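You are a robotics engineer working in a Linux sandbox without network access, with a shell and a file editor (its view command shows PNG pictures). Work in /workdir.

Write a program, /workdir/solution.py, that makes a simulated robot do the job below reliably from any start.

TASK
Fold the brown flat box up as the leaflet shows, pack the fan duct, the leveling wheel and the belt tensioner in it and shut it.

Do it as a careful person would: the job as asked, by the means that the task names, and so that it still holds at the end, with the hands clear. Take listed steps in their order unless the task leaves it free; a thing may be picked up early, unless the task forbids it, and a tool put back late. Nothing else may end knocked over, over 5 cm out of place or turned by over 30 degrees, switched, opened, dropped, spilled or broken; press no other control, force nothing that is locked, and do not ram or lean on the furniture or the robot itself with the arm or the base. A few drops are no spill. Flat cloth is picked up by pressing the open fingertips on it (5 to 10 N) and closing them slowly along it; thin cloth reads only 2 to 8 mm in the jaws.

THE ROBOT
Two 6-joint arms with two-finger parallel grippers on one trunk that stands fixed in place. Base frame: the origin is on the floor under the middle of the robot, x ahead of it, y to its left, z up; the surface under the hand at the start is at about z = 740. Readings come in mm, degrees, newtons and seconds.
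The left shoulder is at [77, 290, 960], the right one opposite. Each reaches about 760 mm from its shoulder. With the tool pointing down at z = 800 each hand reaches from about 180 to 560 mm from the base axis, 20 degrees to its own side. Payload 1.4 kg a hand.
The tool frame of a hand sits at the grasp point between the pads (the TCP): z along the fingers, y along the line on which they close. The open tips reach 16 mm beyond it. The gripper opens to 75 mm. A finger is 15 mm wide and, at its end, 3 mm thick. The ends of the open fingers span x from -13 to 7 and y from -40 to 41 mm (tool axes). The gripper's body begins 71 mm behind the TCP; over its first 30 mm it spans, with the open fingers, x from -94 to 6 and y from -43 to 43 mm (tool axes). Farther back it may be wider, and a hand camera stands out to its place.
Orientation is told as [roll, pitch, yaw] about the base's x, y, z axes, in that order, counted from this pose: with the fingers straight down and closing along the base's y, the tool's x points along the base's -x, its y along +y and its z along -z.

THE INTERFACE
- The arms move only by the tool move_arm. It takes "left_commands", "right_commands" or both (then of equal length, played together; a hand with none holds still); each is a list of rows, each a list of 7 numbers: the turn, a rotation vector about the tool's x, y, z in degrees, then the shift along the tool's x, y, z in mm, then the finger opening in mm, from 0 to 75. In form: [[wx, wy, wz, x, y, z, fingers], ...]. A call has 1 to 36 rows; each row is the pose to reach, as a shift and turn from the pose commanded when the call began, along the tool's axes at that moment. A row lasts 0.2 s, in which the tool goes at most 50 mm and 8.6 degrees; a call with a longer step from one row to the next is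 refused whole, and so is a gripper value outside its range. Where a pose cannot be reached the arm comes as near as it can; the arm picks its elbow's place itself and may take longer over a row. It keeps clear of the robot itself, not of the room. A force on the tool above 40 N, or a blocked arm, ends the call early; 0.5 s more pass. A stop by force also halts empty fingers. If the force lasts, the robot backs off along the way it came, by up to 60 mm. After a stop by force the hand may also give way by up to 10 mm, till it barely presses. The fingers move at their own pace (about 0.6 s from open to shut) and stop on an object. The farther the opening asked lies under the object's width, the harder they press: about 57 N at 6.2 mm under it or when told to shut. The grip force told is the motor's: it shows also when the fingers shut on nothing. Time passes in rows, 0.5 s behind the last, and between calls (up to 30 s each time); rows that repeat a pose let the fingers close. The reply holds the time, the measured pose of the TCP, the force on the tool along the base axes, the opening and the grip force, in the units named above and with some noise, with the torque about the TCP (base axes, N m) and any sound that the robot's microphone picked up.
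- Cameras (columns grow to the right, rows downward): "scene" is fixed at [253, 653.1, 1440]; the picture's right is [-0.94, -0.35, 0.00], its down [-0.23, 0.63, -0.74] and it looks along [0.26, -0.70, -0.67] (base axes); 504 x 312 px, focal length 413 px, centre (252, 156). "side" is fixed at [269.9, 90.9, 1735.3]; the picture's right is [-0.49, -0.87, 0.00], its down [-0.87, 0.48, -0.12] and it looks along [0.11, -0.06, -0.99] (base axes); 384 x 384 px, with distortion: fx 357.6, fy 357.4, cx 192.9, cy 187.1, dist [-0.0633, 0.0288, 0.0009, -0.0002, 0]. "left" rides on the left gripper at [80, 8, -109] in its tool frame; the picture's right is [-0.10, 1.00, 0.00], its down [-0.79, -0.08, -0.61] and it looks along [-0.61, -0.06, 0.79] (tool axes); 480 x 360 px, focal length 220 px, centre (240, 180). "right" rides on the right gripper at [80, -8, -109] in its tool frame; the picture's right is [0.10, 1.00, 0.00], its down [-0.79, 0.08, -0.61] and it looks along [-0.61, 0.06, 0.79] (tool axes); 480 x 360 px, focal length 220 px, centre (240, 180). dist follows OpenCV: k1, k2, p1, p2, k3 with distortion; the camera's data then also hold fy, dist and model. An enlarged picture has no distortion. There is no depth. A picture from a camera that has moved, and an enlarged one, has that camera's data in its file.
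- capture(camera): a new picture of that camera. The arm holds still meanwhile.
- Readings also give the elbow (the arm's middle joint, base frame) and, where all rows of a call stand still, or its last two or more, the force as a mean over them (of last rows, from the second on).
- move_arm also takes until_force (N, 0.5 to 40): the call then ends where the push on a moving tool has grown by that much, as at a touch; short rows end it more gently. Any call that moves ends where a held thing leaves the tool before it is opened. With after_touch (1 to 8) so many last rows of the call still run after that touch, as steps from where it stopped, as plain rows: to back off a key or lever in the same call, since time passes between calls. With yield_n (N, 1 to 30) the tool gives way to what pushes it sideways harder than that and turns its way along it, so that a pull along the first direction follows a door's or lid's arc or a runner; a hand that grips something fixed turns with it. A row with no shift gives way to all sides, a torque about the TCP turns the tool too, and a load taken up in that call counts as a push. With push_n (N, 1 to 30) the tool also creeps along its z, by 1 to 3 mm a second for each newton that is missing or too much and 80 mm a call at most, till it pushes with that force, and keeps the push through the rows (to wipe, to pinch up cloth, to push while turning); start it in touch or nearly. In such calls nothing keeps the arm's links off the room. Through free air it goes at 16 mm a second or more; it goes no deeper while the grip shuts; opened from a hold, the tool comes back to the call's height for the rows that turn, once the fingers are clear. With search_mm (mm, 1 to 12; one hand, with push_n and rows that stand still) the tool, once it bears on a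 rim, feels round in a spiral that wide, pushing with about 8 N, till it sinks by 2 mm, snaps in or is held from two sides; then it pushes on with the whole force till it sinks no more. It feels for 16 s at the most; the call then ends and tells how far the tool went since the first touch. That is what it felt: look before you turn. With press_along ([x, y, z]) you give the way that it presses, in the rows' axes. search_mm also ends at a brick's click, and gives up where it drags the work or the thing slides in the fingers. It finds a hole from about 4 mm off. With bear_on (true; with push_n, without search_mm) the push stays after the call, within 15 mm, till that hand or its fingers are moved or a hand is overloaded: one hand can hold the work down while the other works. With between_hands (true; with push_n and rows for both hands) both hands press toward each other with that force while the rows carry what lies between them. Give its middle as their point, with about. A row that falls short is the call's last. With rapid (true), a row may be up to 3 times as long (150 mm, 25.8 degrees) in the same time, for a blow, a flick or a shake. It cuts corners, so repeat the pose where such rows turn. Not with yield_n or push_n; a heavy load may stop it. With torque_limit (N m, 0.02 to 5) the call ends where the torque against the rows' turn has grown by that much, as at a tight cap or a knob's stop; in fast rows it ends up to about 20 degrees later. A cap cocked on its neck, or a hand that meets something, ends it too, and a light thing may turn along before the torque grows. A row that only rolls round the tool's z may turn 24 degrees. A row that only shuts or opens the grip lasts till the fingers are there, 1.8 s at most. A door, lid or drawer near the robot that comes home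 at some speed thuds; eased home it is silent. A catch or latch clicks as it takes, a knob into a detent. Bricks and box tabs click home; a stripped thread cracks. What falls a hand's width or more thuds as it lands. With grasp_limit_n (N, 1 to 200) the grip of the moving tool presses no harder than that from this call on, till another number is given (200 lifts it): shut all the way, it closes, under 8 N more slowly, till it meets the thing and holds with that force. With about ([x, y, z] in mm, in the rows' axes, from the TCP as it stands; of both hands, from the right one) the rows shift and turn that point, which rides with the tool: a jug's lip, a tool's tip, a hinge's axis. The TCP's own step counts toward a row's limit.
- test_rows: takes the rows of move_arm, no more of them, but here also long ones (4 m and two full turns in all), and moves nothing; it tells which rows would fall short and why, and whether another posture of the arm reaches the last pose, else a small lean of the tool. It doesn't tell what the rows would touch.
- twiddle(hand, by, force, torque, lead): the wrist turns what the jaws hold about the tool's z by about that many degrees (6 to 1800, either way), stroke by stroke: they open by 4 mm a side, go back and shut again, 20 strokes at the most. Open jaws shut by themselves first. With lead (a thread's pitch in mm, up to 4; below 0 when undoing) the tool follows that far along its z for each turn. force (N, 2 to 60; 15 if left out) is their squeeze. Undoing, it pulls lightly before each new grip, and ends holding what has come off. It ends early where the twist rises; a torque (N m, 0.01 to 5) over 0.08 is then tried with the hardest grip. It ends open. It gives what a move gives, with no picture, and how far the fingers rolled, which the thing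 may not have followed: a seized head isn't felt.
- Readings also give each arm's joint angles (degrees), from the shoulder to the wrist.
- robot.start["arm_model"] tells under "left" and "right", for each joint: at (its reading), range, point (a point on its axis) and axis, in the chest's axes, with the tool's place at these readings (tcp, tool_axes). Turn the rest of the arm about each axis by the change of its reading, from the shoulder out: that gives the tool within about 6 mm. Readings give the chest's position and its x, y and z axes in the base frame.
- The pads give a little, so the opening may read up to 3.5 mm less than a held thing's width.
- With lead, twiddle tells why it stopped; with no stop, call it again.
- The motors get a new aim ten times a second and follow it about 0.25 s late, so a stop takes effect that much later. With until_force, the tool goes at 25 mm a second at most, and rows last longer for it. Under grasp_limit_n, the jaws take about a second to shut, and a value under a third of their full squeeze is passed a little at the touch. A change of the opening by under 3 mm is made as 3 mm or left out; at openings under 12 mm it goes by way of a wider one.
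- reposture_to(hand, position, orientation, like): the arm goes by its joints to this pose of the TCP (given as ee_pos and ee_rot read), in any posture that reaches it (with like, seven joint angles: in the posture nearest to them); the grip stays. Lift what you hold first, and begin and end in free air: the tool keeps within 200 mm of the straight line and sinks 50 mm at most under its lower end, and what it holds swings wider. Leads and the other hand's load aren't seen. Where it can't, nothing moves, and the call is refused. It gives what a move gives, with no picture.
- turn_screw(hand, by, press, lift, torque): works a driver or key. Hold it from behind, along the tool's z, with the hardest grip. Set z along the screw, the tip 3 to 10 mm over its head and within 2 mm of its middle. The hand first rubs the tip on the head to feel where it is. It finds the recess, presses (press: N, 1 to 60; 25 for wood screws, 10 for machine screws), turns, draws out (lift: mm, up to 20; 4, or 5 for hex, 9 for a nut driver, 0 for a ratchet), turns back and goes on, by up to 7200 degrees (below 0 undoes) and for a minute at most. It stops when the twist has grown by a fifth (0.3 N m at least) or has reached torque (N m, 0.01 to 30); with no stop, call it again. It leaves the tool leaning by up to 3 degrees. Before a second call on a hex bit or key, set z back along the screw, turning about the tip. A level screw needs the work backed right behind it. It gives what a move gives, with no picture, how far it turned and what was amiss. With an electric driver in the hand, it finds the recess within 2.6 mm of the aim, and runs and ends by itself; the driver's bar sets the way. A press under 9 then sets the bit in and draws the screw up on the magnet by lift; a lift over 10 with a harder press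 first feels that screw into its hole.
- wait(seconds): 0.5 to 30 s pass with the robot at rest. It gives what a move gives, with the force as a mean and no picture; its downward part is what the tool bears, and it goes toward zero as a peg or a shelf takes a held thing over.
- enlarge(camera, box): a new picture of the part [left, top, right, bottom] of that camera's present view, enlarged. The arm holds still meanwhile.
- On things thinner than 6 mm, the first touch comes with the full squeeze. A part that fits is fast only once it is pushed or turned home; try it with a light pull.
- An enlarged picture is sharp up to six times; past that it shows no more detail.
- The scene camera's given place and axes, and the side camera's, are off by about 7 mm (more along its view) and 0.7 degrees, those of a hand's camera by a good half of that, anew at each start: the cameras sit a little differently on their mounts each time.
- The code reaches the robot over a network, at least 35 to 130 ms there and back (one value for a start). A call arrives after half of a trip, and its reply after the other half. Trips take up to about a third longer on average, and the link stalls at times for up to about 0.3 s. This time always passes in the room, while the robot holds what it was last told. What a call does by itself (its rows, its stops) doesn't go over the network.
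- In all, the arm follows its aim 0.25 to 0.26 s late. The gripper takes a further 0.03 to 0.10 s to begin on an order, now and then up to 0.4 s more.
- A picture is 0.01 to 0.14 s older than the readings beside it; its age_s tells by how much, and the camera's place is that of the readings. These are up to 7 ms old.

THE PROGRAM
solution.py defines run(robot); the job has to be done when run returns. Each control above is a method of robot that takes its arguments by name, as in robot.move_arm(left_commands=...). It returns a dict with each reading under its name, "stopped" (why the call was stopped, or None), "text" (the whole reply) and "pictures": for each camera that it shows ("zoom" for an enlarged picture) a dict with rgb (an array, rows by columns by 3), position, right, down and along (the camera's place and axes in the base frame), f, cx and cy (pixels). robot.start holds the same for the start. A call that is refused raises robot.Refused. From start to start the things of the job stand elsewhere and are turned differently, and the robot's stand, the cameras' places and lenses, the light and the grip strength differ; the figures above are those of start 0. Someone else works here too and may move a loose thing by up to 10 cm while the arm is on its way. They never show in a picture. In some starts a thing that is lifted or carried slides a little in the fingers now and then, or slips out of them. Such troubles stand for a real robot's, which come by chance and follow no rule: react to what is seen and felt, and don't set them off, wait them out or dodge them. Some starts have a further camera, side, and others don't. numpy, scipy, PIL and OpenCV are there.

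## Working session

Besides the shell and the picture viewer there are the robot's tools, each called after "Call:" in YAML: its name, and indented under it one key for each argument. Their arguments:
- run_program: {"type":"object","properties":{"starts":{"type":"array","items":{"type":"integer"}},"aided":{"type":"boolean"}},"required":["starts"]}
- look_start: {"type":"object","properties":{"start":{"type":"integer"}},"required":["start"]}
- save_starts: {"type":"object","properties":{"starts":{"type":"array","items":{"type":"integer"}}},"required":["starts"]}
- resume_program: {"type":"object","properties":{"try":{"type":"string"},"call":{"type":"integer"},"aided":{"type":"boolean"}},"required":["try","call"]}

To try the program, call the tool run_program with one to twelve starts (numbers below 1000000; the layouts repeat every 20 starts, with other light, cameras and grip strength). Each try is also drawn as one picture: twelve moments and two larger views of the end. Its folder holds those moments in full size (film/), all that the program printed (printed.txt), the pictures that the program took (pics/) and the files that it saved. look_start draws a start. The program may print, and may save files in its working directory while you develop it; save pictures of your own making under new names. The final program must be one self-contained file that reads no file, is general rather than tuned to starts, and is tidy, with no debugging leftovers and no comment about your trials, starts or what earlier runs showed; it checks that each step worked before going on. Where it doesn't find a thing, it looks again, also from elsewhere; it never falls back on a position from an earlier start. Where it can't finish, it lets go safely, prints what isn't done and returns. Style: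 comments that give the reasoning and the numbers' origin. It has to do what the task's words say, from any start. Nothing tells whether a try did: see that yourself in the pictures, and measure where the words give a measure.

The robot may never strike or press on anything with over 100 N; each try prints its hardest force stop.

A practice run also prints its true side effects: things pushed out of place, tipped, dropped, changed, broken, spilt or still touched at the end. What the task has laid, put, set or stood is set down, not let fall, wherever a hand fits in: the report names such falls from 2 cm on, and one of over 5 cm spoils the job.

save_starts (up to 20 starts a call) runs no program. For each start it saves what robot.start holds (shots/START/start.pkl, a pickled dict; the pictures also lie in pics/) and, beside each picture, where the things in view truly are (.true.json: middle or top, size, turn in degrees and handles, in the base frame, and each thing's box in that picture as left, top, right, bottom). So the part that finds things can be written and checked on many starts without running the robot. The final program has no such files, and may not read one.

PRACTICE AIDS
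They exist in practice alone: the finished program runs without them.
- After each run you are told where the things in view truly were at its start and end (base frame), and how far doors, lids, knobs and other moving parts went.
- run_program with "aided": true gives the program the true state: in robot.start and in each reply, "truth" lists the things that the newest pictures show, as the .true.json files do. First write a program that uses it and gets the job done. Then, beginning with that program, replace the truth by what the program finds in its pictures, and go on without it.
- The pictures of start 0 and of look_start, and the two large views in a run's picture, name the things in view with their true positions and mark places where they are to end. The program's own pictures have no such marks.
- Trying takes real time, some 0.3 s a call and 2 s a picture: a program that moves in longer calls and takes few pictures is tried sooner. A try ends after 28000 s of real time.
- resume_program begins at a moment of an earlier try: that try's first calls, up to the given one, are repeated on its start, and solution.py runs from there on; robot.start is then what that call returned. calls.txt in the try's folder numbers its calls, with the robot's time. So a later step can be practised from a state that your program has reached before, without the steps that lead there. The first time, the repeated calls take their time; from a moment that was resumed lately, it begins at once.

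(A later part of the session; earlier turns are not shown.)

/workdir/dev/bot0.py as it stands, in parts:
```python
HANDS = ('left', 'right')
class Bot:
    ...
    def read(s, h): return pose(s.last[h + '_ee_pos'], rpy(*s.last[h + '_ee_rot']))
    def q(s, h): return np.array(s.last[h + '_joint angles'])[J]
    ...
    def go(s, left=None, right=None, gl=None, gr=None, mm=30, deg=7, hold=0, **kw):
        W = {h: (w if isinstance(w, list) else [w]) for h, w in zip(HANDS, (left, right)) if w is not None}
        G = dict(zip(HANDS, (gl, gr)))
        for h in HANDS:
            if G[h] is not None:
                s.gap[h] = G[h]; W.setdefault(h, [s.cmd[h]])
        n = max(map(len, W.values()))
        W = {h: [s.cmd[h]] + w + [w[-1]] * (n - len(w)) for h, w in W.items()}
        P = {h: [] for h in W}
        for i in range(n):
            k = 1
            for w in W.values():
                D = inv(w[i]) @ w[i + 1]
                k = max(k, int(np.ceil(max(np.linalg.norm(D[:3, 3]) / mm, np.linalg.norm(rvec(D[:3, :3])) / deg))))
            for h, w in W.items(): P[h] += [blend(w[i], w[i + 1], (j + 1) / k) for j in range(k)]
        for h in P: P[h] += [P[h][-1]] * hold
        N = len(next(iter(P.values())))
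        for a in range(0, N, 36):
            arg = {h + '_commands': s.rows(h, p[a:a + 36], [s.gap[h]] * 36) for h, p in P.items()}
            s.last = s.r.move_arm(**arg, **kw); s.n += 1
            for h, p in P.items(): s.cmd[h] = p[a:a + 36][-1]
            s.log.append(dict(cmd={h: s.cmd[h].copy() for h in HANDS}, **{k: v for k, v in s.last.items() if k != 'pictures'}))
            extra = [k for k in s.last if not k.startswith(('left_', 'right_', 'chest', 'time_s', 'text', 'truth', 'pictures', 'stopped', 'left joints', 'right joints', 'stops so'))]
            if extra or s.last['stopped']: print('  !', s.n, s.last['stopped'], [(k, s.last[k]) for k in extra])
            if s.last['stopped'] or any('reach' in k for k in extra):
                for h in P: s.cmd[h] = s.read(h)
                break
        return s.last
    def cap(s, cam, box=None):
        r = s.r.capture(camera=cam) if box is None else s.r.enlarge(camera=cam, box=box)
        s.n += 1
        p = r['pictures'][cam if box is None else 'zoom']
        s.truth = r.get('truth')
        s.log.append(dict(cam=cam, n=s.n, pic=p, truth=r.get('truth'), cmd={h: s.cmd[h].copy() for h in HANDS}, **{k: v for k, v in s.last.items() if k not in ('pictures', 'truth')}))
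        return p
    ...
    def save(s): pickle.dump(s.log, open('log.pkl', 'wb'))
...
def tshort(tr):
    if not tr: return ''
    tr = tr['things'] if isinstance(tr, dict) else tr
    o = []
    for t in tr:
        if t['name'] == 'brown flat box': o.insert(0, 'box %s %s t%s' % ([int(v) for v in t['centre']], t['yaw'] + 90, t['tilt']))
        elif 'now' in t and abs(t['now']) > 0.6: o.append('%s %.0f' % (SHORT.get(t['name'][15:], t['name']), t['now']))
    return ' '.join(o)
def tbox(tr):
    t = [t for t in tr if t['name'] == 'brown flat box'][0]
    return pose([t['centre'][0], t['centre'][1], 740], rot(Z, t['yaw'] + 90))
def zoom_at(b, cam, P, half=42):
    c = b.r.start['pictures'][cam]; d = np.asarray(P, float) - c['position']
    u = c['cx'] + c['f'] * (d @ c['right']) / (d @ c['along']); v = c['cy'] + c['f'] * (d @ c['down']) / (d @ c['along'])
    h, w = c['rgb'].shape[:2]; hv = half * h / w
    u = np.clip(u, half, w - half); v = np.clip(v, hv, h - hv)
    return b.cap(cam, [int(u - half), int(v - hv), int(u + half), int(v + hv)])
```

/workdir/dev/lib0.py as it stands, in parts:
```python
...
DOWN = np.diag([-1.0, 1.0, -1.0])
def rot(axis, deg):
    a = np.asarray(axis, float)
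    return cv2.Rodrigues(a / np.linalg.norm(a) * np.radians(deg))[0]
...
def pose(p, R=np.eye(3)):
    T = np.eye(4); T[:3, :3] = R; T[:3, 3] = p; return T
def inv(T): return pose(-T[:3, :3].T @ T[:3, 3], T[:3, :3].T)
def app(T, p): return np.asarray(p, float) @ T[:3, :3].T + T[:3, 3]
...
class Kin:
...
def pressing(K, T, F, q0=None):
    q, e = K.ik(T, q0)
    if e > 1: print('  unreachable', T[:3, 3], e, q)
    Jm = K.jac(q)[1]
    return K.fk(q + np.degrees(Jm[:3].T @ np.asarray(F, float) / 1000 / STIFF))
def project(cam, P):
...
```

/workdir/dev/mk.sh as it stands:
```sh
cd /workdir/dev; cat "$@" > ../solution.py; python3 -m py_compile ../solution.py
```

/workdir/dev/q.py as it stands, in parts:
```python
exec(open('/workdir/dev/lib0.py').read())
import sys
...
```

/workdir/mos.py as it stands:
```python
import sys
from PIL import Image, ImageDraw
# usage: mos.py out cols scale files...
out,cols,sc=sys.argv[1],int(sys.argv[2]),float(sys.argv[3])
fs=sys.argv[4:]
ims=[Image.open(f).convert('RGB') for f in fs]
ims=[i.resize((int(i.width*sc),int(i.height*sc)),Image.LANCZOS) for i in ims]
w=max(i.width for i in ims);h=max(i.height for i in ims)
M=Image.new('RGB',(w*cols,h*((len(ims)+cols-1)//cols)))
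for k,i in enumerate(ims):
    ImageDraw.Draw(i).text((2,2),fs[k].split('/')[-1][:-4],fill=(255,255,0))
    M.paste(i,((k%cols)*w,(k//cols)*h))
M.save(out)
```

View /workdir/runs/014_start0/film.png

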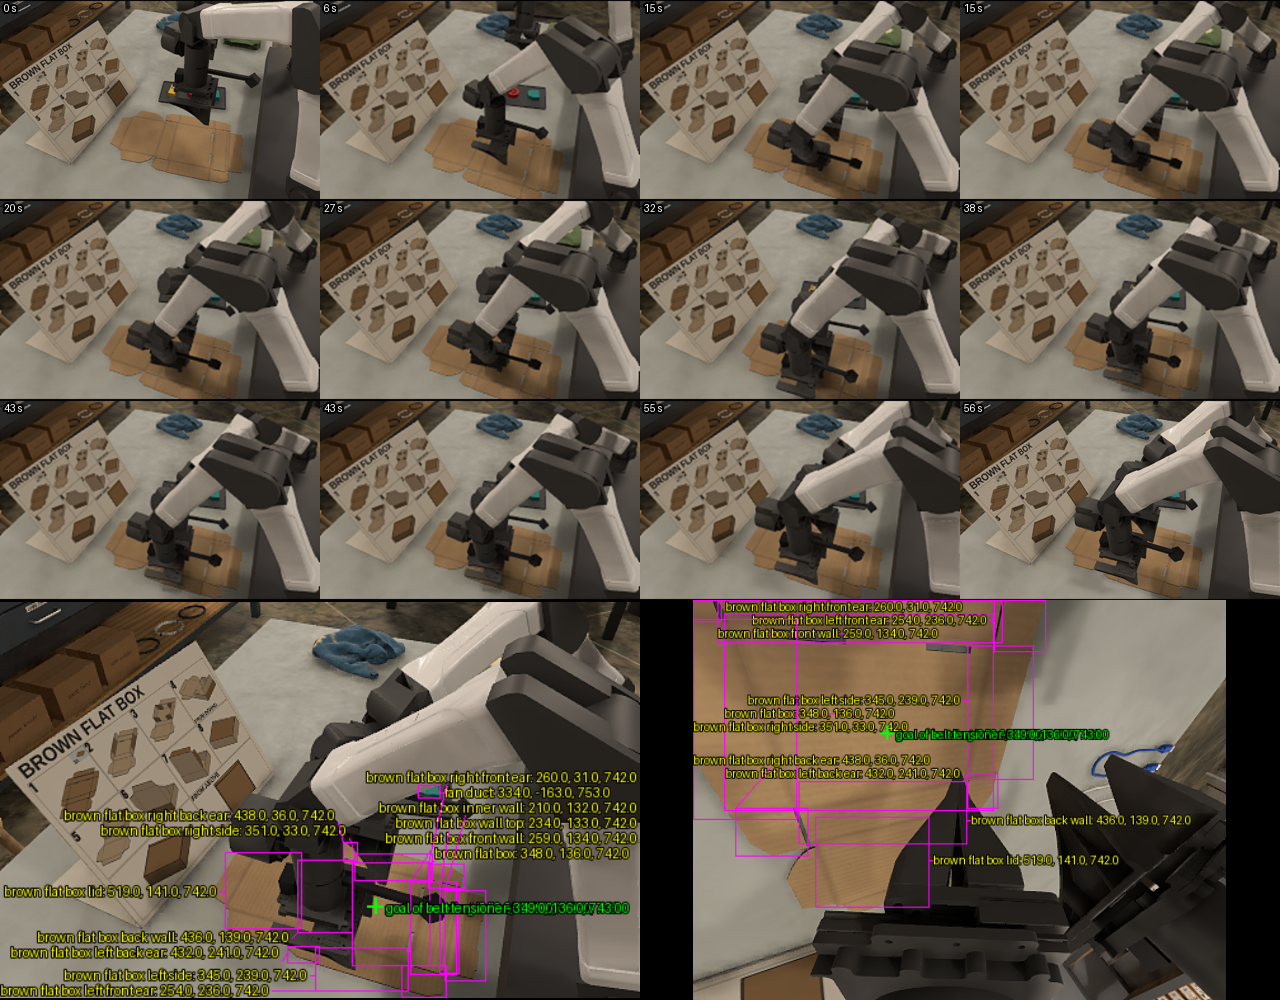

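```bash
cd /workdir/dev; cat > ex0.py <<'EOF'
def ang(b, name):
    for t in b.last['truth']:
        if t['name'] == 'brown flat box ' + name: return t['now']
    return np.nan
def cs(a): return np.cos(np.radians(a)), np.sin(np.radians(a))
class Ex(Bot):
    def __init__(s, robot):
        super().__init__(robot)
        s.K = {h: Kin(robot.start, h) for h in HANDS} if 'arm_model' in robot.start else {h: Kin(pickle.load(open('/workdir/shots/0/start.pkl', 'rb')), h) for h in HANDS}
        s.sync()
    def sync(s):
        try: s.B = tbox(s.last['truth'])
        except Exception: print('no box in truth')
    def tip(s, h, p, R, F=(0, 0, 0), off=0):
        return pressing(s.K[h], s.B @ pose(np.array(p, float) - R @ [0, off, 16], R), s.B[:3, :3] @ F, s.q(h))
    def at(s, h, off=0): return app(inv(s.B) @ s.read(h), [0, off, 16])
    def frc(s, h): return -s.B[:3, :3].T @ s.last[h + '_force']
    def rep(s, tag, h, off=0):
        print(tag, s.n, 't%.0f' % s.last['time_s'], s.at(h, off), s.frc(h).round(0), tshort(s.last['truth']))
    def drag(s, x, y, yaw, h='left'):
        s.go(**{h: [s.tip(h, [0, 0, 40], DOWN), s.tip(h, [0, 0, 6], DOWN), s.tip(h, [0, 0, 3], DOWN, [0, 0, -15])], 'g' + h[0]: 75})
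        s.B = pose([x, y, 740], rot(Z, yaw))
        s.go(**{h: s.tip(h, [0, 0, 3], DOWN, [0, 5, -15])}, mm=10, deg=3)
        s.go(**{h: [s.tip(h, [0, 0, 3], DOWN), s.tip(h, [0, 0, 40], DOWN)]}); s.sync()
EOF
cat > e4.py <<'EOF'
def run(robot):
    b = Ex(robot)
    b.drag(345, 160, -3)
    zoom_at(b, 'scene', [345, 150, 740], 110)
    for sg, w, h in ((-1, 'right', 'left'), (1, 'left', 'right')):
        b.sync(); M = np.array([1, sg, 1]); g = 50; off = sg * g / 2
        H = lambda p, F=(0, 0, 0): b.tip(h, M * p, rot(X, 25 * sg) @ DOWN, M * F)
        W = lambda p, F=(0, 0, 0): b.tip(w, M * p, rot(X, -sg * 12) @ DOWN, M * F, off)
        go = lambda hh=None, ww=None, gh=None, gw=None, **k: b.go(**{h: hh, w: ww, 'g' + h[0]: gh, 'g' + w[0]: gw}, **k)
        go(H([0, -96, 50]), W([0, 140, 50]), 0, g)
        go([H([0, -96, 6]), H([0, -96, 3], [0, 0, -24])], [W([0, 138, 8]), W([0, 138, 0], [0, 0, -4])])
        N = 12
        go([H([0, -96, 3], [0, 0, -24]), H([0, -96, 3], [0, 4, -24])], [W([0, 124, 0], [0, -4, -4]), W([0, 120, 0], [0, -N, -4])], mm=10)
        b.rep('push', w, off)
        def arc(a):
            c, s = cs(a); ft = min(0.12 * a, 2) + 1
            return W([0, -86 + 206 * c, 3 + 206 * s], [0, -N * c - ft * s, -N * s + ft * c])
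        for A in ((0, 5), (10, 15), (20, 25), (30, 35), (40,), (35, 30, 25, 20)):
            go(None, [arc(a) for a in A], mm=10); b.rep(A[-1], w, off)
        go(None, W([0, 135, 70])); b.rep('off', w, off)
        go([H([0, -96, 6]), H([0, -96, 50])]); b.rep('free', w, off)
    for sg, w, h, nm in ((-1, 'right', 'left', 'right side'), (1, 'left', 'right', 'left side')):
        b.sync(); M = np.array([1, sg, 1])
        H = lambda p, F=(0, 0, 0): b.tip(h, M * p, rot(X, 25 * sg) @ DOWN, M * F)
        W = lambda p, F=(0, 0, 0): b.tip(w, M * p, rot(X, -sg * 40) @ DOWN, M * F)
        go = lambda hh=None, ww=None, gh=None, gw=None, **k: b.go(**{h: hh, w: ww, 'g' + h[0]: gh, 'g' + w[0]: gw}, **k)
        go(H([0, 5, 70]), W([0, 140, 70]), 0, 0)
        go([H([0, 5, 6]), H([0, 5, 3], [0, 0, -24])], [W([0, 138, 8]), W([0, 138, 1], [0, 0, -3])])
        go(None, [W([0, 115, 1], [0, -3, -3]), W([0, 112, 1], [0, -9, 0])], mm=10); b.rep('under', w)
        def arc(a, r=32):
            c, s = cs(a); ft = 10; N = 5 * max(0, 1 - a / 70)
            return W([0, 81.5 + r * c + 3 * s, 1.5 + r * s - 3 * c], [0, -N * c - ft * s, -N * s + ft * c])
        for A in ((15, 25), (35, 45), (55, 65), (75, 85)):
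            go(None, [arc(a) for a in A], mm=8); b.rep(A[-1], w)
        go(None, W([0, 125, 30]), mm=15); b.rep('rel', w)
        for a in (95, 105, 115, 125):
            go(None, [W([0, 100, 30]), arc(a)], mm=10); b.rep(a, w)
            if a == 95 and sg < 0:
                go(None, W([0, 115, 30]), mm=15); b.rep('rel', w)
                go(None, [W([0, 100, 30]), arc(a)], mm=10); b.rep(a, w)
                robot.wait(seconds=5); go(None, arc(a)); b.rep('held', w)
            go(None, W([0, 115, 30]), mm=15); b.rep('rel', w)
            if not ang(b, nm) < 80: break
        go([H([0, 5, 6]), H([0, 5, 80])], W([0, 125, 80]))
    robot.wait(seconds=10); go(H([0, 5, 80])); b.rep('rel+10', w)
    b.cap('left'); b.cap('right')
    b.save()
EOF
sh mk.sh lib0.py bot0.py ex0.py e4.py
```

```text
(no output)
```

Call:
run_program:
  starts: [0]
  aided: true

```text
start 0: the program ran to its end; ended at 121 s after 68 calls; force stops 1, the hardest at 40 N; side effects: none; picture: runs/015_start0/film.png
truly, at the start (base frame, mm): brown flat box middle [347.0, 92.0, 741.0], turned -83.0 degrees; fan duct middle [334.0, -163.0, 753.0], turned -74.0 degrees; brown flat box inside top [349.0, 92.0, 743.0], turned -83.0 degrees; leveling wheel middle [412.0, -148.0, 753.0], turned -80.0 degrees; belt tensioner middle [491.0, -134.0, 753.0], turned -88.0 degrees; spares tray middle [412.0, -148.0, 744.0], turned -80.0 degrees; brown flat box left side middle [335.0, 195.0, 741.0], turned to 0.0 degrees (shut 90.0, open 0.0); brown flat box front wall middle [260.0, 82.0, 741.0], turned to -0.0 degrees (shut 90.0, open 0.0); brown flat box left front ear middle [245.0, 184.0, 741.0], turned to -0.0 degrees (shut 90.0, open 0.0); brown flat box wall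 top middle [235.0, 79.0, 741.0], turned to -0.0 degrees (shut 90.0, open 0.0); brown flat box inner wall middle [211.0, 76.0, 741.0], turned to 0.0 degrees (shut 90.0, open 0.0); brown flat box left back ear middle [422.0, 205.0, 741.0], turned to 0.0 degrees (shut 90.0, open 0.0); brown flat box back wall middle [435.0, 103.0, 741.0], turned to -0.0 degrees (shut 90.0, open 0.0); brown flat box right side middle [360.0, -10.0, 741.0], turned to 0.0 degrees (shut 90.0, open 0.0); brown flat box right front ear middle [270.0, -21.0, 741.0], turned to -0.0 degrees (shut 90.0, open 0.0); brown flat box right back ear middle [447.0, 1.0, 741.0], turned to 0.0 degrees (shut 90.0, open 0.0)
truly, at the end (base frame, mm): brown flat box middle [344.0, 152.0, 742.0], turned -90.0 degrees; fan duct middle [334.0, -163.0, 753.0], turned -74.0 degrees; brown flat box inside top [346.0, 152.0, 743.0], turned -90.0 degrees; leveling wheel middle [412.0, -148.0, 753.0], turned -80.0 degrees; belt tensioner middle [491.0, -134.0, 753.0], turned -88.0 degrees; brown flat box left side middle [344.0, 253.0, 750.0], turned to 24.0 degrees (shut 90.0, open 0.0); brown flat box back wall middle [432.0, 153.0, 742.0], turned to 0.0 degrees (shut 90.0, open 0.0); brown flat box front wall middle [256.0, 152.0, 742.0], turned to 0.8 degrees (shut 90.0, open 0.0); brown flat box right side middle [345.0, 49.0, 745.0], turned to 10.4 degrees (shut 90.0, open 0.0); brown flat box left back ear middle [431.0, 253.0, 751.0], turned to 0.9 degrees (shut 90.0, open 0.0); brown flat box wall top middle [231.0, 152.0, 742.0], turned to -0.0 degrees (shut 90.0, open 0.0); brown flat box right back ear middle [432.0, 50.0, 746.0], turned to 0.5 degrees (shut 90.0, open 0.0); brown flat box right front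 ear middle [254.0, 49.0, 746.0], turned to 0.5 degrees (shut 90.0, open 0.0); brown flat box left front ear middle [253.0, 253.0, 750.0], turned to 0.1 degrees (shut 90.0, open 0.0); brown flat box inner wall middle [207.0, 152.0, 742.0], turned to -0.0 degrees (shut 90.0, open 0.0); brown flat box lid middle [515.0, 153.0, 742.0], turned to -0.0 degrees (shut 90.0, open 0.0)
truly, parts that move: brown flat box left side turns from 90 (shut) to 0 (open) degrees: 0 at the start, 0 to 48.7 on the way, 24 at the end; brown flat box front wall turns from 90 (shut) to 0 (open) degrees: -0 at the start, -0 to 2.8 on the way, 0.8 at the end; brown flat box left front ear turns from 90 (shut) to 0 (open) degrees: -0 at the start, -0 to 0.1 on the way, 0.1 at the end; brown flat box wall top turns from 90 (shut) to 0 (open) degrees: -0 at the start, -0 to -0 on the way, -0 at the end; brown flat box inner wall turns from 90 (shut) to 0 (open) degrees: 0 at the start, 0 to 0 on the way, -0 at the end; brown flat box left back ear turns from 90 (shut) to 0 (open) degrees: 0 at the start, 0 to 1 on the way, 0.9 at the end; brown flat box back wall turns from 90 (shut) to 0 (open) degrees: -0 at the start, -0.1 to 10.7 on the way, 0 at the end; brown flat box right side turns from 90 (shut) to 0 (open) degrees: 0 at the start, -0.1 to 34.8 on the way, 10.4 at the end
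 0.0 t0 RS 10 FW 1 LS 24 LBE 1
95 35 t56 [  1.1 -50.4  51.1] [0. 0. 0.] box [344, 151, 741] 0.0 t0 RS 10 FW 1 LS 24 LBE 1
rel 36 t57 [  -1.4 -115.1   22.8] [-4. -2.  2.] box [344, 151, 741] 0.0 t0 RS 10 FW 1 LS 24 LBE 1
95 37 t59 [  0.6 -50.1  52.4] [ 4.  4. -1.] box [344, 151, 741] 0.0 t0 RS 10 FW 1 LS 24 LBE 1
held 38 t66 [  1.  -50.3  52.6] [ 2.  0. -1.] box [344, 151, 741] 0.0 t0 RS 10 FW 1 LS 24 LBE 1
rel 39 t67 [  -0.5 -115.3   22.9] [1. 0. 1.] box [344, 151, 741] 0.0 t0 RS 10 FW 1 LS 24 LBE 1
105 40 t70 [ -2.3 -49.1  43.1] [-0. -0. -2.] box [344, 151, 741] 0.0 t0 RS 10 FW 1 LS 24 LBE 1
rel 41 t71 [  -0.8 -114.8   23. ] [-1. -1.  0.] box [344, 151, 741] 0.0 t0 RS 10 FW 1 LS 24 LBE 1
115 42 t74 [ -3.7 -50.1  32.8] [-0.  1. -2.] box [344, 151, 741] 0.0 t0 RS 10 FW 1 LS 24 LBE 1
rel 43 t75 [  -0.7 -115.6   22. ] [-1. -1.  2.] box [344, 151, 741] 0.0 t0 RS 10 FW 1 LS 24 LBE 1
125 44 t77 [ -7.5 -53.7  19.3] [ 2.  2. -1.] box [344, 151, 741] 0.0 t0 RS 10 FW 1 LS 24 LBE 1
rel 45 t79 [  -0.7 -115.7   21.4] [-3. -2.  2.] box [344, 151, 741] 0.0 t0 RS 10 FW 1 LS 24 LBE 1
under 49 t86 [10.8 65.3 41.7] [-0.  0.  1.] box [344, 151, 741] 0.0 t0 LS 24 LBE 1 FW 1 RS 10 LW 1
25 50 t88 [14.6 65.8 69.4] [-1. -0.  1.] box [344, 151, 741] 0.0 t0 LS 24 FW 1 RS 10 LBE 1
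45 51 t89 [12.6 61.3 76.8] [-1. -1.  2.] box [344, 151, 741] 0.0 t0 LS 24 FW 1 RS 10 LBE 1
65 52 t90 [12.  52.8 83.2] [-4. -3.  3.] box [344, 151, 741] 0.0 t0 FW 1 LS 24 RS 10 LBE 1
85 53 t91 [11.8 43.6 82.7] [-4. -1.  4.] box [344, 151, 741] 0.0 t0 FW 1 LS 24 RS 10 LBE 1
rel 54 t92 [ 19.3 104.3  56. ] [ 1.  2. -1.] box [344, 151, 741] 0.0 t0 LS 24 LBE 1 FW 1 RS 10 LW 1
95 55 t95 [10.9 40.3 78.6] [-2. -0.  2.] box [344, 151, 741] 0.0 t0 FW 1 LS 24 RS 10 LBE 1
rel 56 t96 [19.2 94.6 57.7] [ 2.  2. -0.] box [344, 151, 741] 0.0 t0 LS 24 LBE 1 FW 1 RS 10 LW 1
105 57 t98 [11.  36.9 74.1] [-2. -2.  2.] box [344, 151, 741] 0.0 t0 FW 1 LS 24 RS 10 LBE 1
rel 58 t100 [18.5 94.2 57.5] [1. 0. 2.] box [344, 152, 741] 0.0 t0 LS 24 LBE 1 FW 1 RS 10 LW 1
115 59 t102 [11.3 34.7 67.4] [-2. -1.  1.] box [344, 152, 741] 0.0 t0 LS 24 FW 1 RS 10 LBE 1
rel 60 t103 [19.9 94.9 57.2] [ 2.  1. -1.] box [344, 152, 741] 0.0 t0 LS 24 LBE 1 FW 1 RS 10 LW 1
125 61 t105 [11.9 33.5 61.4] [-1. -0. -1.] box [344, 152, 741] 0.0 t0 LS 24 FW 1 RS 10 LBE 1
rel 62 t107 [18.5 93.6 56.8] [0. 1. 1.] box [344, 152, 741] 0.0 t0 LS 24 LBE 1 FW 1 RS 10 LW 1
rel+10 64 t120 [ 15.6 112.4 102.9] [-0.  0.  1.] box [344, 152, 742] 0.0 t0 LS 24 FW 1 RS 10 LBE 1
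```

```bash
cd /workdir; head -42 runs/015*/printed.txt
```

```text
push 7 t13 [  -2.3 -117.9    3.8] [-5.  4. -2.] box [345, 148, 741] 1.0 t0 LBE 1
5 8 t14 [  -2.2 -116.9   21.9] [-1.  8.  2.] box [345, 148, 748] 1.0 t5 LS 5 RS 1 LBE 1 BW 2
15 9 t16 [  -2.7 -111.    57.2] [ 5. 15. -2.] box [345, 150, 761] 1.0 t14 LS 14 RS 5 LBE 1 BW 4 FW 1 LW 1
25 10 t17 [ -2.5 -99.4  90.6] [-5.  4. -3.] box [344, 155, 774] 1.0 t24 LS 24 RS 6 LBE 1 BW 6 FW 2 LW 2
35 11 t19 [ -3.1 -82.4 120.5] [ 7. 14. -2.] box [344, 161, 786] 1.0 t33 LS 33 RS 8 LBE 1 BW 9 FW 2 LW 4
40 12 t20 [ -3.1 -73.9 132.3] [ 2. 10. -4.] box [344, 164, 791] 1.0 t37 LS 37 RS 9 LBE 1 BW 11 FW 2 LW 4
20 13 t22 [  -3.3 -102.    83.5] [ 0. 10. -4.] box [344, 154, 772] 1.0 t22 LS 22 RS 6 LBE 1 BW 5 FW 2 LW 4
off 14 t23 [  -1.5 -138.3   67.3] [3. 3. 0.] box [344, 148, 749] 1.0 t5 LS 5 RS 1 LBE 1 FW 1 LW 2
free 15 t24 [  -1.  -137.4   67. ] [-2. -1.  1.] box [344, 147, 742] 1.0 t0 LS 11 RS 1 LBE 1 FW 1 LW 1
push 18 t29 [ -0.  116.8  -0.9] [  0. -11.  -5.] box [344, 147, 741] 1.0 t0 LS 11 LBE 1 FW 1
5 19 t31 [ -0. 111.  22.] [-1. -7.  1.] box [344, 147, 744] 1.0 t2 RS 2 LS 33 LBE 1 FW 1
15 20 t32 [ -0.3 100.   57. ] [ 3. -7.  0.] box [344, 146, 757] 1.0 t11 RS 11 LS 40 LBE 1 BW 3 FW 1 RW 1
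25 21 t33 [-0.2 82.3 88.2] [-2. -5.  0.] box [344, 142, 769] 1.0 t20 RS 20 LS 48 LBE 1 BW 5 FW 2 RW 2
35 22 t35 [ -0.4  63.1 116.5] [ 1. -4.  1.] box [344, 136, 782] 1.0 t30 RS 30 LS 49 LBE 1 BW 8 FW 3 RW 3
40 23 t36 [ -0.2  51.9 129.2] [ 4. -6.  1.] box [344, 132, 788] 1.0 t35 RS 35 LS 49 LBE 1 BW 10 FW 3 RW 4
20 24 t38 [-0.2 70.  78.7] [-0. -1. -0.] box [344, 139, 778] 1.0 t27 RS 27 LS 36 LBE 1 BW 7 FW 3 RW 3
off 25 t39 [  0.8 134.6  70.4] [-2.  1. -0.] box [344, 147, 749] 1.0 t5 RS 5 LS 24 LBE 1 BW 1 FW 2 RW 2
free 26 t41 [  0.6 134.4  70.4] [-1.  0.  0.] box [344, 147, 742] 1.0 t0 RS 10 LS 24 LBE 1 FW 1 RW 1
  ! 29 stopped in row 5 (right hand): the force on the tool passed its limit at 40 N (the readings are from after the stop); the commanded pose is now the measured one []
under 29 t46 [   0.5 -131.7   10.3] [-0.  1. -0.] box [344, 147, 742] 1.0 t0 RS 10 FW 1 LS 24 LBE 1
25 30 t48 [ 10.6 -73.2  54.5] [-0.  1.  0.] box [344, 151, 741] 0.0 t0 RS 10 FW 1 LS 24 LBE 1 RW 1
45 31 t49 [  6.8 -66.7  60.5] [-2. -0.  2.] box [344, 151, 741] 0.0 t0 RS 10 FW 1 LS 24 LBE 1
65 32 t50 [  4.8 -58.5  64. ] [1. 1. 2.] box [344, 151, 741] 0.0 t0 RS 10 FW 1 LS 24 LBE 1
85 33 t51 [  2.2 -51.6  59.9] [ 4.  4. -1.] box [344, 151, 741] 0.0 t0 RS 10 FW 1 LS 24 LBE 1
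rel 34 t53 [   0.3 -124.2   24.4] [ 0.  0. -2.] box [344, 151, 741] 0.0 t0 RS 10 FW 1 LS 24 LBE 1
95 35 t56 [  1.1 -50.4  51.1] [0. 0. 0.] box [344, 151, 741] 0.0 t0 RS 10 FW 1 LS 24 LBE 1
rel 36 t57 [  -1.4 -115.1   22.8] [-4. -2.  2.] box [344, 151, 741] 0.0 t0 RS 10 FW 1 LS 24 LBE 1
95 37 t59 [  0.6 -50.1  52.4] [ 4.  4. -1.] box [344, 151, 741] 0.0 t0 RS 10 FW 1 LS 24 LBE 1
held 38 t66 [  1.  -50.3  52.6] [ 2.  0. -1.] box [344, 151, 741] 0.0 t0 RS 10 FW 1 LS 24 LBE 1
rel 39 t67 [  -0.5 -115.3   22.9] [1. 0. 1.] box [344, 151, 741] 0.0 t0 RS 10 FW 1 LS 24 LBE 1
105 40 t70 [ -2.3 -49.1  43.1] [-0. -0. -2.] box [344, 151, 741] 0.0 t0 RS 10 FW 1 LS 24 LBE 1
rel 41 t71 [  -0.8 -114.8   23. ] [-1. -1.  0.] box [344, 151, 741] 0.0 t0 RS 10 FW 1 LS 24 LBE 1
115 42 t74 [ -3.7 -50.1  32.8] [-0.  1. -2.] box [344, 151, 741] 0.0 t0 RS 10 FW 1 LS 24 LBE 1
rel 43 t75 [  -0.7 -115.6   22. ] [-1. -1.  2.] box [344, 151, 741] 0.0 t0 RS 10 FW 1 LS 24 LBE 1
125 44 t77 [ -7.5 -53.7  19.3] [ 2.  2. -1.] box [344, 151, 741] 0.0 t0 RS 10 FW 1 LS 24 LBE 1
rel 45 t79 [  -0.7 -115.7   21.4] [-3. -2.  2.] box [344, 151, 741] 0.0 t0 RS 10 FW 1 LS 24 LBE 1
under 49 t86 [10.8 65.3 41.7] [-0.  0.  1.] box [344, 151, 741] 0.0 t0 LS 24 LBE 1 FW 1 RS 10 LW 1
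25 50 t88 [14.6 65.8 69.4] [-1. -0.  1.] box [344, 151, 741] 0.0 t0 LS 24 FW 1 RS 10 LBE 1
45 51 t89 [12.6 61.3 76.8] [-1. -1.  2.] box [344, 151, 741] 0.0 t0 LS 24 FW 1 RS 10 LBE 1
65 52 t90 [12.  52.8 83.2] [-4. -3.  3.] box [344, 151, 741] 0.0 t0 FW 1 LS 24 RS 10 LBE 1
85 53 t91 [11.8 43.6 82.7] [-4. -1.  4.] box [344, 151, 741] 0.0 t0 FW 1 LS 24 RS 10 LBE 1
rel 54 t92 [ 19.3 104.3  56. ] [ 1.  2. -1.] box [344, 151, 741] 0.0 t0 LS 24 LBE 1 FW 1 RS 10 LW 1
```

```bash
cd /workdir; cat > dev/top.py <<'EOF'
exec(open('/workdir/dev/lib0.py').read())
S=2.6
xs=np.arange(860,60,-S); ys=np.arange(700,-260,-S)
P=np.stack([*np.meshgrid(xs,ys,indexing='ij'),np.full((len(xs),len(ys)),740.)],-1)
ims=[]
for i in range(20):
    s=pickle.load(open(f'/workdir/shots/{i}/start.pkl','rb'))
    c=s['pictures']['side']
    uv,d=project(c,P); uv=uv.astype(np.float32)
    im=cv2.remap(np.ascontiguousarray(c['rgb']),uv[...,0],uv[...,1],cv2.INTER_LINEAR)
    for x in range(100,900,100): cv2.line(im,(0,int((860-x)/S)),(len(ys),int((860-x)/S)),(255,255,0) if x==300 else (90,90,200),1)
    for y in range(-200,700,100): cv2.line(im,(int((700-y)/S),0),(int((700-y)/S),len(xs)),(255,255,0) if y==200 else (90,90,200),1)
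    cv2.putText(im,str(i),(4,18),0,0.6,(255,255,255),2)
    ims.append(im)
M=np.vstack([np.hstack(ims[r*5:r*5+5]) for r in range(4)])
cv2.imwrite('/workdir/v/top.png',M[...,::-1])
EOF
python3 dev/top.py
```

```text
(no output)
```

View /workdir/v/top.png

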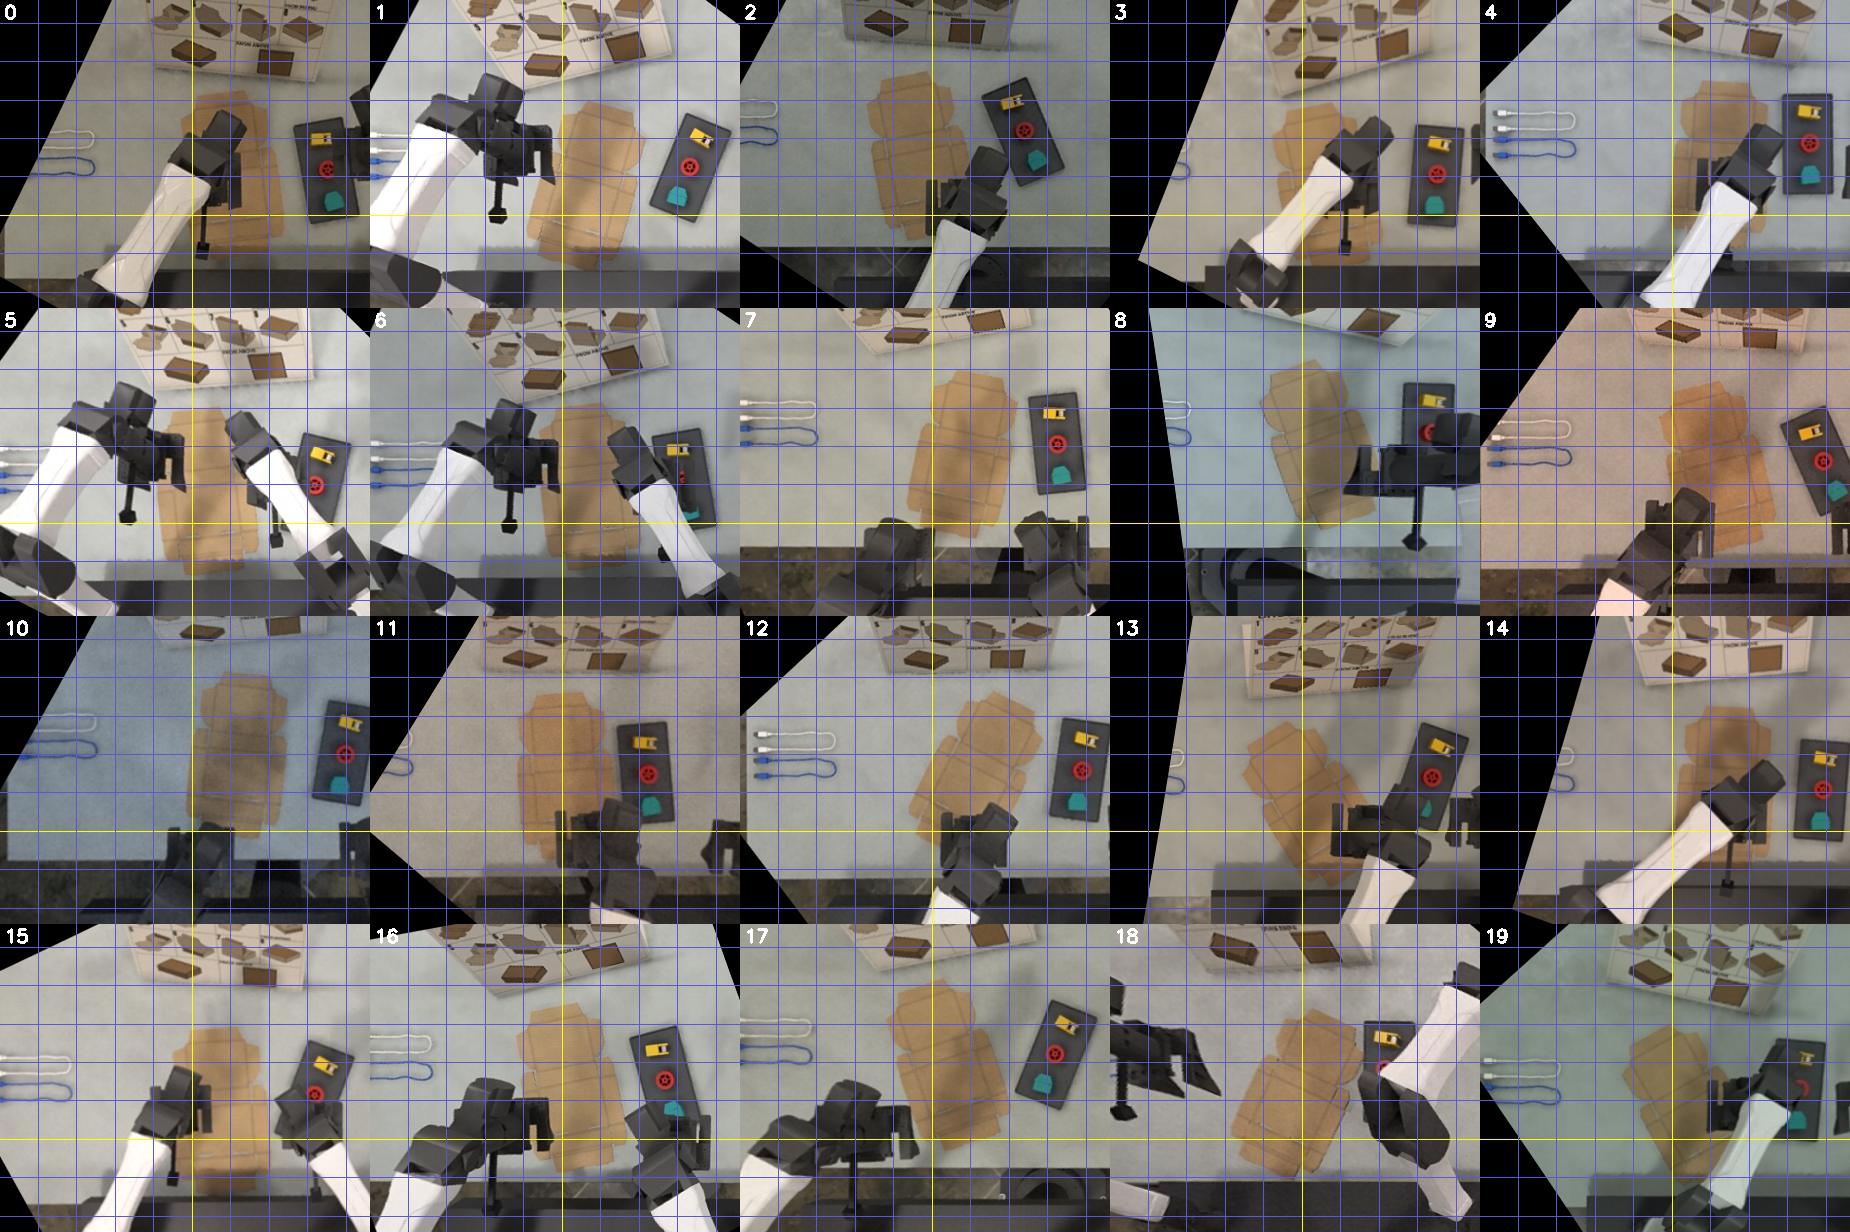

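```bash
mkdir -p /workdir/src; cd /workdir/src; cat > a_geo.py <<'EOF'
import cv2
import numpy as np
from scipy.spatial.transform import Rotation

X, Y, Z = np.eye(3)
DOWN = np.diag([-1.0, 1.0, -1.0])       # the tool's axes with the fingers straight down
HANDS = ('left', 'right')
OTHER = {'left': 'right', 'right': 'left'}
TABLE = 740.0
TIP = 16.0                              # the fingertips lie this far beyond the TCP


class Trouble(Exception):
    """A step did not work and trying again did not help."""


# ---------------------------------------------------------------- geometry

def unit(v):
    v = np.asarray(v, float)
    return v / np.linalg.norm(v)


def cos_sin(deg):
    return np.cos(np.radians(deg)), np.sin(np.radians(deg))


def turn(vector):
    """Rotation matrix of a rotation vector in degrees."""
    return cv2.Rodrigues(np.radians(np.asarray(vector, float)))[0]


def rot(axis, deg):
    return turn(unit(axis) * deg)


def turn_of(R):
    """Rotation vector, in degrees, of a rotation matrix."""
    return np.degrees(Rotation.from_matrix(R).as_rotvec())


def pose(p=(0, 0, 0), R=np.eye(3)):
    T = np.eye(4)
    T[:3, :3], T[:3, 3] = R, p
    return T


def inv(T):
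    return pose(-T[:3, :3].T @ T[:3, 3], T[:3, :3].T)


def apply(T, p):
    return np.asarray(p, float) @ T[:3, :3].T + T[:3, 3]


def blend(A, B, s):
    return pose(A[:3, 3] + s * (B[:3, 3] - A[:3, 3]), A[:3, :3] @ turn(s * turn_of(A[:3, :3].T @ B[:3, :3])))


def frame(z, x):
    z = unit(z)
    x = unit(np.asarray(x, float) - z * np.dot(x, z))
    return np.column_stack([x, np.cross(z, x), z])


def on_table(x, y, yaw):
    return pose([x, y, TABLE], rot(Z, yaw))


def yaw_of(T):
    return np.degrees(np.arctan2(T[1, 0], T[0, 0]))


def leaning(toward, deg, yaw=0.0):
    """Tool axes: fingers down and turned by yaw, then the wrist tipped toward a level direction."""
    return rot(np.cross(Z, toward), deg) @ rot(Z, yaw) @ DOWN


EOF
cat > b_arm.py <<'EOF'
# ---------------------------------------------------------------- the arms

JOINTS = [0, 1, 3, 4, 5, 6]                         # the third joint never moves
STIFFNESS = np.array([75, 75, 75, 13, 12, 12.0])    # N m/rad: torque over lag of each joint


class Arm:
    """Kinematics of one arm, and the command that makes its soft joints give a wanted force."""

    def __init__(self, start, hand):
        model = start['arm_model'][hand]
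        self.chest = pose(start['chest position'], np.array(start['chest axes']).T)
        self.zero = np.array(model['at'])[JOINTS]
        self.range = np.array(model['range'])[JOINTS]
        self.points = np.array(model['point'])[JOINTS]
        self.axes = np.array([unit(model['axis'][j]) for j in JOINTS])
        self.tool = pose(model['tcp'], frame(model['tool_axes'][2], model['tool_axes'][0]))

    def forward(self, q):
        """Tool pose and Jacobian (mm and rad per rad) at the joint angles q."""
        T, points, axes = self.chest, [], []
        for point, axis, angle in zip(self.points, self.axes, q - self.zero):
            points.append(apply(T, point))
            axes.append(T[:3, :3] @ axis)
            R = turn(axis * angle)
            T = T @ pose(point - R @ point, R)
        T = T @ self.tool
        return T, np.vstack([np.cross(axes, T[:3, 3] - np.array(points)).T, np.array(axes).T])

    def solve(self, T, q):
        """Joint angles for the pose T, starting from q, and by how many mm they miss it."""
        weight = np.array([1, 1, 1, 200, 200, 200.0])
        for _ in range(60):
            now, J = self.forward(q)
            error = np.r_[T[:3, 3] - now[:3, 3], np.radians(turn_of(T[:3, :3] @ now[:3, :3].T))] * weight
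            if np.linalg.norm(error) < 0.05:
                break
            J = J * weight[:, None]
            step = np.degrees(np.linalg.solve(J.T @ J + 25 * np.eye(6), J.T @ error))
            q = np.clip(q + step * min(1, 20 / np.abs(step).max()), self.range[:, 0], self.range[:, 1])
        return q, np.linalg.norm(error)

    def pushing(self, T, force, q):
        """The pose to command so that the tool rests at T while its tips push with this force."""
        q, _ = self.solve(T, q)
        J = self.forward(q)[1]
        torque = J.T @ np.r_[force, np.cross(TIP * T[:3, 2], force)] / 1000
        return self.forward(q + np.degrees(torque / STIFFNESS))[0]


class Hands:
    """Moves both hands through absolute poses and keeps the last readings."""

    def __init__(self, robot):
        self.robot, self.last = robot, robot.start
        self.arm = {h: Arm(robot.start, h) for h in HANDS}
        self.command = {h: self.read(h) for h in HANDS}
        self.gap = {h: self.last[h + '_finger_gap'] for h in HANDS}

    def read(self, hand):
        roll, pitch, yaw = self.last[hand + '_ee_rot']
        return pose(self.last[hand + '_ee_pos'], rot(Z, yaw) @ rot(Y, pitch) @ rot(X, roll) @ DOWN)

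    def joints(self, hand):
        return np.array(self.last[hand + '_joint angles'])[JOINTS]

    def go(self, paths, mm=30.0, deg=7.0, rest=0, **options):
        """Play {hand: [(pose, opening), ...]} together; tells whether the hands got through."""
        count = max(map(len, paths.values()))
        paths = {h: [(self.command[h], self.gap[h])] + p + p[-1:] * (count - len(p)) for h, p in paths.items()}
        rows = {h: [] for h in paths}
        for i in range(count):
            steps = [inv(p[i][0]) @ p[i + 1][0] for p in paths.values()]
            n = max(int(np.ceil(max(np.linalg.norm(S[:3, 3]) / mm, np.linalg.norm(turn_of(S[:3, :3])) / deg, 0.5)))
                    for S in steps)
            for h, p in paths.items():
                (A, a), (B, b) = p[i:i + 2]
                rows[h] += [(blend(A, B, k / n), a + (b - a) * k / n) for k in range(1, n + 1)]
        rows = {h: r + r[-1:] * rest for h, r in rows.items()}
        for first in range(0, len(next(iter(rows.values()))), 36):
            part = {h: r[first:first + 36] for h, r in rows.items()}
            commands = {h + '_commands': [self.row(h, *row) for row in r] for h, r in part.items()}
            self.last = self.robot.move_arm(**commands, **options)
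            for h, r in part.items():
                self.command[h], self.gap[h] = r[-1]
            short = [k for k in self.last if 'out of reach' in k]
            if self.last['stopped'] or short:
                print('  move cut short:', self.last['stopped'] or self.last[short[0]])
                # A stop makes the measured poses the commanded ones, for both hands.
                for h in HANDS if self.last['stopped'] else paths:
                    self.command[h] = self.read(h)
                return False
        return True

    def row(self, hand, T, gap):
        step = inv(self.command[hand]) @ T
        return [float(v) for v in (*turn_of(step[:3, :3]), *step[:3, 3], np.clip(gap, 0, 75))]


EOF
cat > c_box.py <<'EOF'
# ---------------------------------------------------------------- the box
# Box frame: origin on the table under the middle of the bottom, x toward the lid, z up.
# The outlines (mm) were measured in close pictures of the flat blank.

CARD = 3.0
SPRING_BACK = 25.0      # degrees that a crease gives back when it is let go
CREASE = 3.0            # N mm that each mm of a crease's length takes to yield


def both_halves(half):
    return half + [(x, -y) for x, y in half[::-1]]


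def blank():
    """name: (parent, point on the crease, direction from the crease to the free edge, outline)."""
    panels = {
        'bottom': (None, (0, 0), (1, 0), both_halves([(-66.5, 81.5), (66.5, 81.5)])),
        'front wall': ('bottom', (-66.5, 0), (-1, 0), both_halves([(-109.7, 83), (-66.5, 83)])),
        'wall top': ('front wall', (-109.7, 0), (-1, 0), both_halves([(-116.2, 79), (-109.7, 79)])),
        'inner wall': ('wall top', (-116.2, 0), (-1, 0), both_halves(
            [(-158, 28), (-160.5, 28), (-160.5, 61), (-158, 61), (-158, 77), (-116.2, 79)])),
        'back wall': ('bottom', (66.5, 0), (1, 0), both_halves([(66.5, 81.5), (110, 81.5)])),
        'lid': ('back wall', (110, 0), (1, 0), both_halves([(110, 77), (233, 77)])),
        'lid flap': ('lid', (233, 0), (1, 0), both_halves([(233, 71.5), (268, 60)])),
    }
    for hand, s in zip(HANDS, (1, -1)):
        def mirrored(*points):
            return [(x, s * y) for x, y in points][::s]
        side = hand + ' side'
        panels[side] = ('bottom', (0, s * 81.5), (0, s), mirrored((-63, 81.5), (-63, 125), (63.3, 125), (63.3, 81.5)))
        panels[hand + ' front ear'] = (side, (-63, s * 104), (-1, 0), mirrored(
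            (-119.5, 85), (-119.5, 113), (-101.5, 123), (-63, 123), (-63, 85)))
        panels[hand + ' back ear'] = (side, (63.3, s * 104), (1, 0), mirrored(
            (63.3, 85), (63.3, 123), (95, 123), (114, 112), (114, 85)))
        panels[hand + ' lid wing'] = ('lid', (171.5, s * 77), (0, s), mirrored(
            (117, 77), (124, 92), (138, 104), (156, 111.5), (213.5, 111.5), (226, 77)))
    return panels


PANELS = blank()
CREASES = [name for name in PANELS if name != 'bottom']


def crease_frame(name):
    """In the flat blank: origin on the crease, x toward the free edge, z out of the inner face."""
    _, point, out, _ = PANELS[name]
    return pose([*point, CARD / 2], frame(Z, [*out, 0]))


CREASE_FRAME = {name: crease_frame(name) for name in PANELS}


def folded(angles):
    """For each panel, the motion from its place in the flat blank to its place at these angles."""
    motion = {'bottom': np.eye(4)}
    for name in CREASES:
        C = CREASE_FRAME[name]
        motion[name] = motion[PANELS[name][0]] @ C @ pose(R=turn(-Y * angles.get(name, 0.0))) @ inv(C)
    return motion


def panel_frame(name, angles):
    """The crease frame of a panel, carried along to where the panel stands at these angles."""
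    return folded(angles)[name] @ CREASE_FRAME[name]


EOF
cat > z_dev.py <<'EOF'
import pickle, os
np.set_printoptions(precision=1, suppress=True, linewidth=200)
SHORT={'left side':'LS','right side':'RS','front wall':'FW','wall top':'WT','inner wall':'IW','back wall':'BW','lid':'LID','lid flap':'LF','left front ear':'LFE','right front ear':'RFE','left back ear':'LBE','right back ear':'RBE','left lid wing':'LW','right lid wing':'RW'}
class Spy:
    """dev only: counts calls, logs everything, keeps the truth"""
    def __init__(s, robot):
        s.r, s.start, s.Refused = robot, robot.start, robot.Refused
        s.n, s.log, s.angles, s.box, s.things = 0, [], {}, None, {}
        s.note(robot.start); s.last = robot.start
    def note(s, r):
        s.fresh = []
        for t in r.get('truth') or []:
            s.things[t['name']] = t
            if 'now' in t: s.angles[t['name'][15:]] = t['now']; s.fresh.append(t['name'][15:])
            if t['name'] == 'brown flat box': s.box = on_table(*t['centre'][:2], t['yaw'] + 90); s.tilt = t['tilt']
    def __getattr__(s, k):
        f = getattr(s.r, k)
        def call(**kw):
            r = f(**kw); s.n += 1; s.note(r)
            if 'left_ee_pos' in r: s.last = r
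            s.log.append(dict(n=s.n, call=k, kw=kw, reply=r, last={a: b for a, b in s.last.items() if a not in ('pictures', 'truth', 'text')}))
            for key in r:
                if any(w in key for w in ('sound', 'hear', 'micro', 'left the', 'slip')): print('  ~', s.n, key, r[key])
            return r
        return call
    def short(s):
        if s.box is None: return ''
        return 'box %d %d %d t%d ' % (*s.box[:2, 3], yaw_of(s.box), s.tilt) + ' '.join('%s %.0f' % (SHORT[k], s.angles[k]) for k in SHORT if k in s.fresh and abs(s.angles[k]) > 2.5)
EOF
cat > mk.sh <<'EOF'
cd /workdir/src; cat "$@" > ../solution.py; python3 -m py_compile ../solution.py
EOF
cd /workdir; python3 - <<'EOF'
import pickle
L=pickle.load(open('runs/015_start0/log.pkl','rb'))
ks=set()
for l in L: ks|=set(l)
print(sorted(ks))
EOF
```

```text
['cam', 'chest axes', 'chest position', 'cmd', "left joints allow a turn about the tool's z of", 'left_ee_pos', 'left_ee_rot', 'left_elbow', 'left_finger_gap', 'left_force', 'left_ft_torque', 'left_grip_force', 'left_joint angles', 'left_mean force', 'n', 'pic', "right joints allow a turn about the tool's z of", 'right_ee_pos', 'right_ee_rot', 'right_elbow', 'right_finger_gap', 'right_force', 'right_ft_torque', 'right_grip_force', 'right_joint angles', 'right_mean force', 'stopped', 'stopped in row 5 (right hand)', 'stops so far', 'text', 'time_s', 'truth']
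```

```bash
cd /workdir; python3 mos.py v/a.png 2 1.5 runs/015_start0/pics/*_left.png runs/015_start0/pics/*_right.png; ls runs/015_start0/pics/*png; python3 mos.py v/a.png 2 1.5 $(ls runs/015_start0/pics/*png | tail -2)
```

```text
runs/015_start0/pics/000_left.png
runs/015_start0/pics/000_right.png
runs/015_start0/pics/000_scene.png
runs/015_start0/pics/000_side.png
runs/015_start0/pics/005_zoom.png
runs/015_start0/pics/085_left.png
runs/015_start0/pics/086_right.png
```

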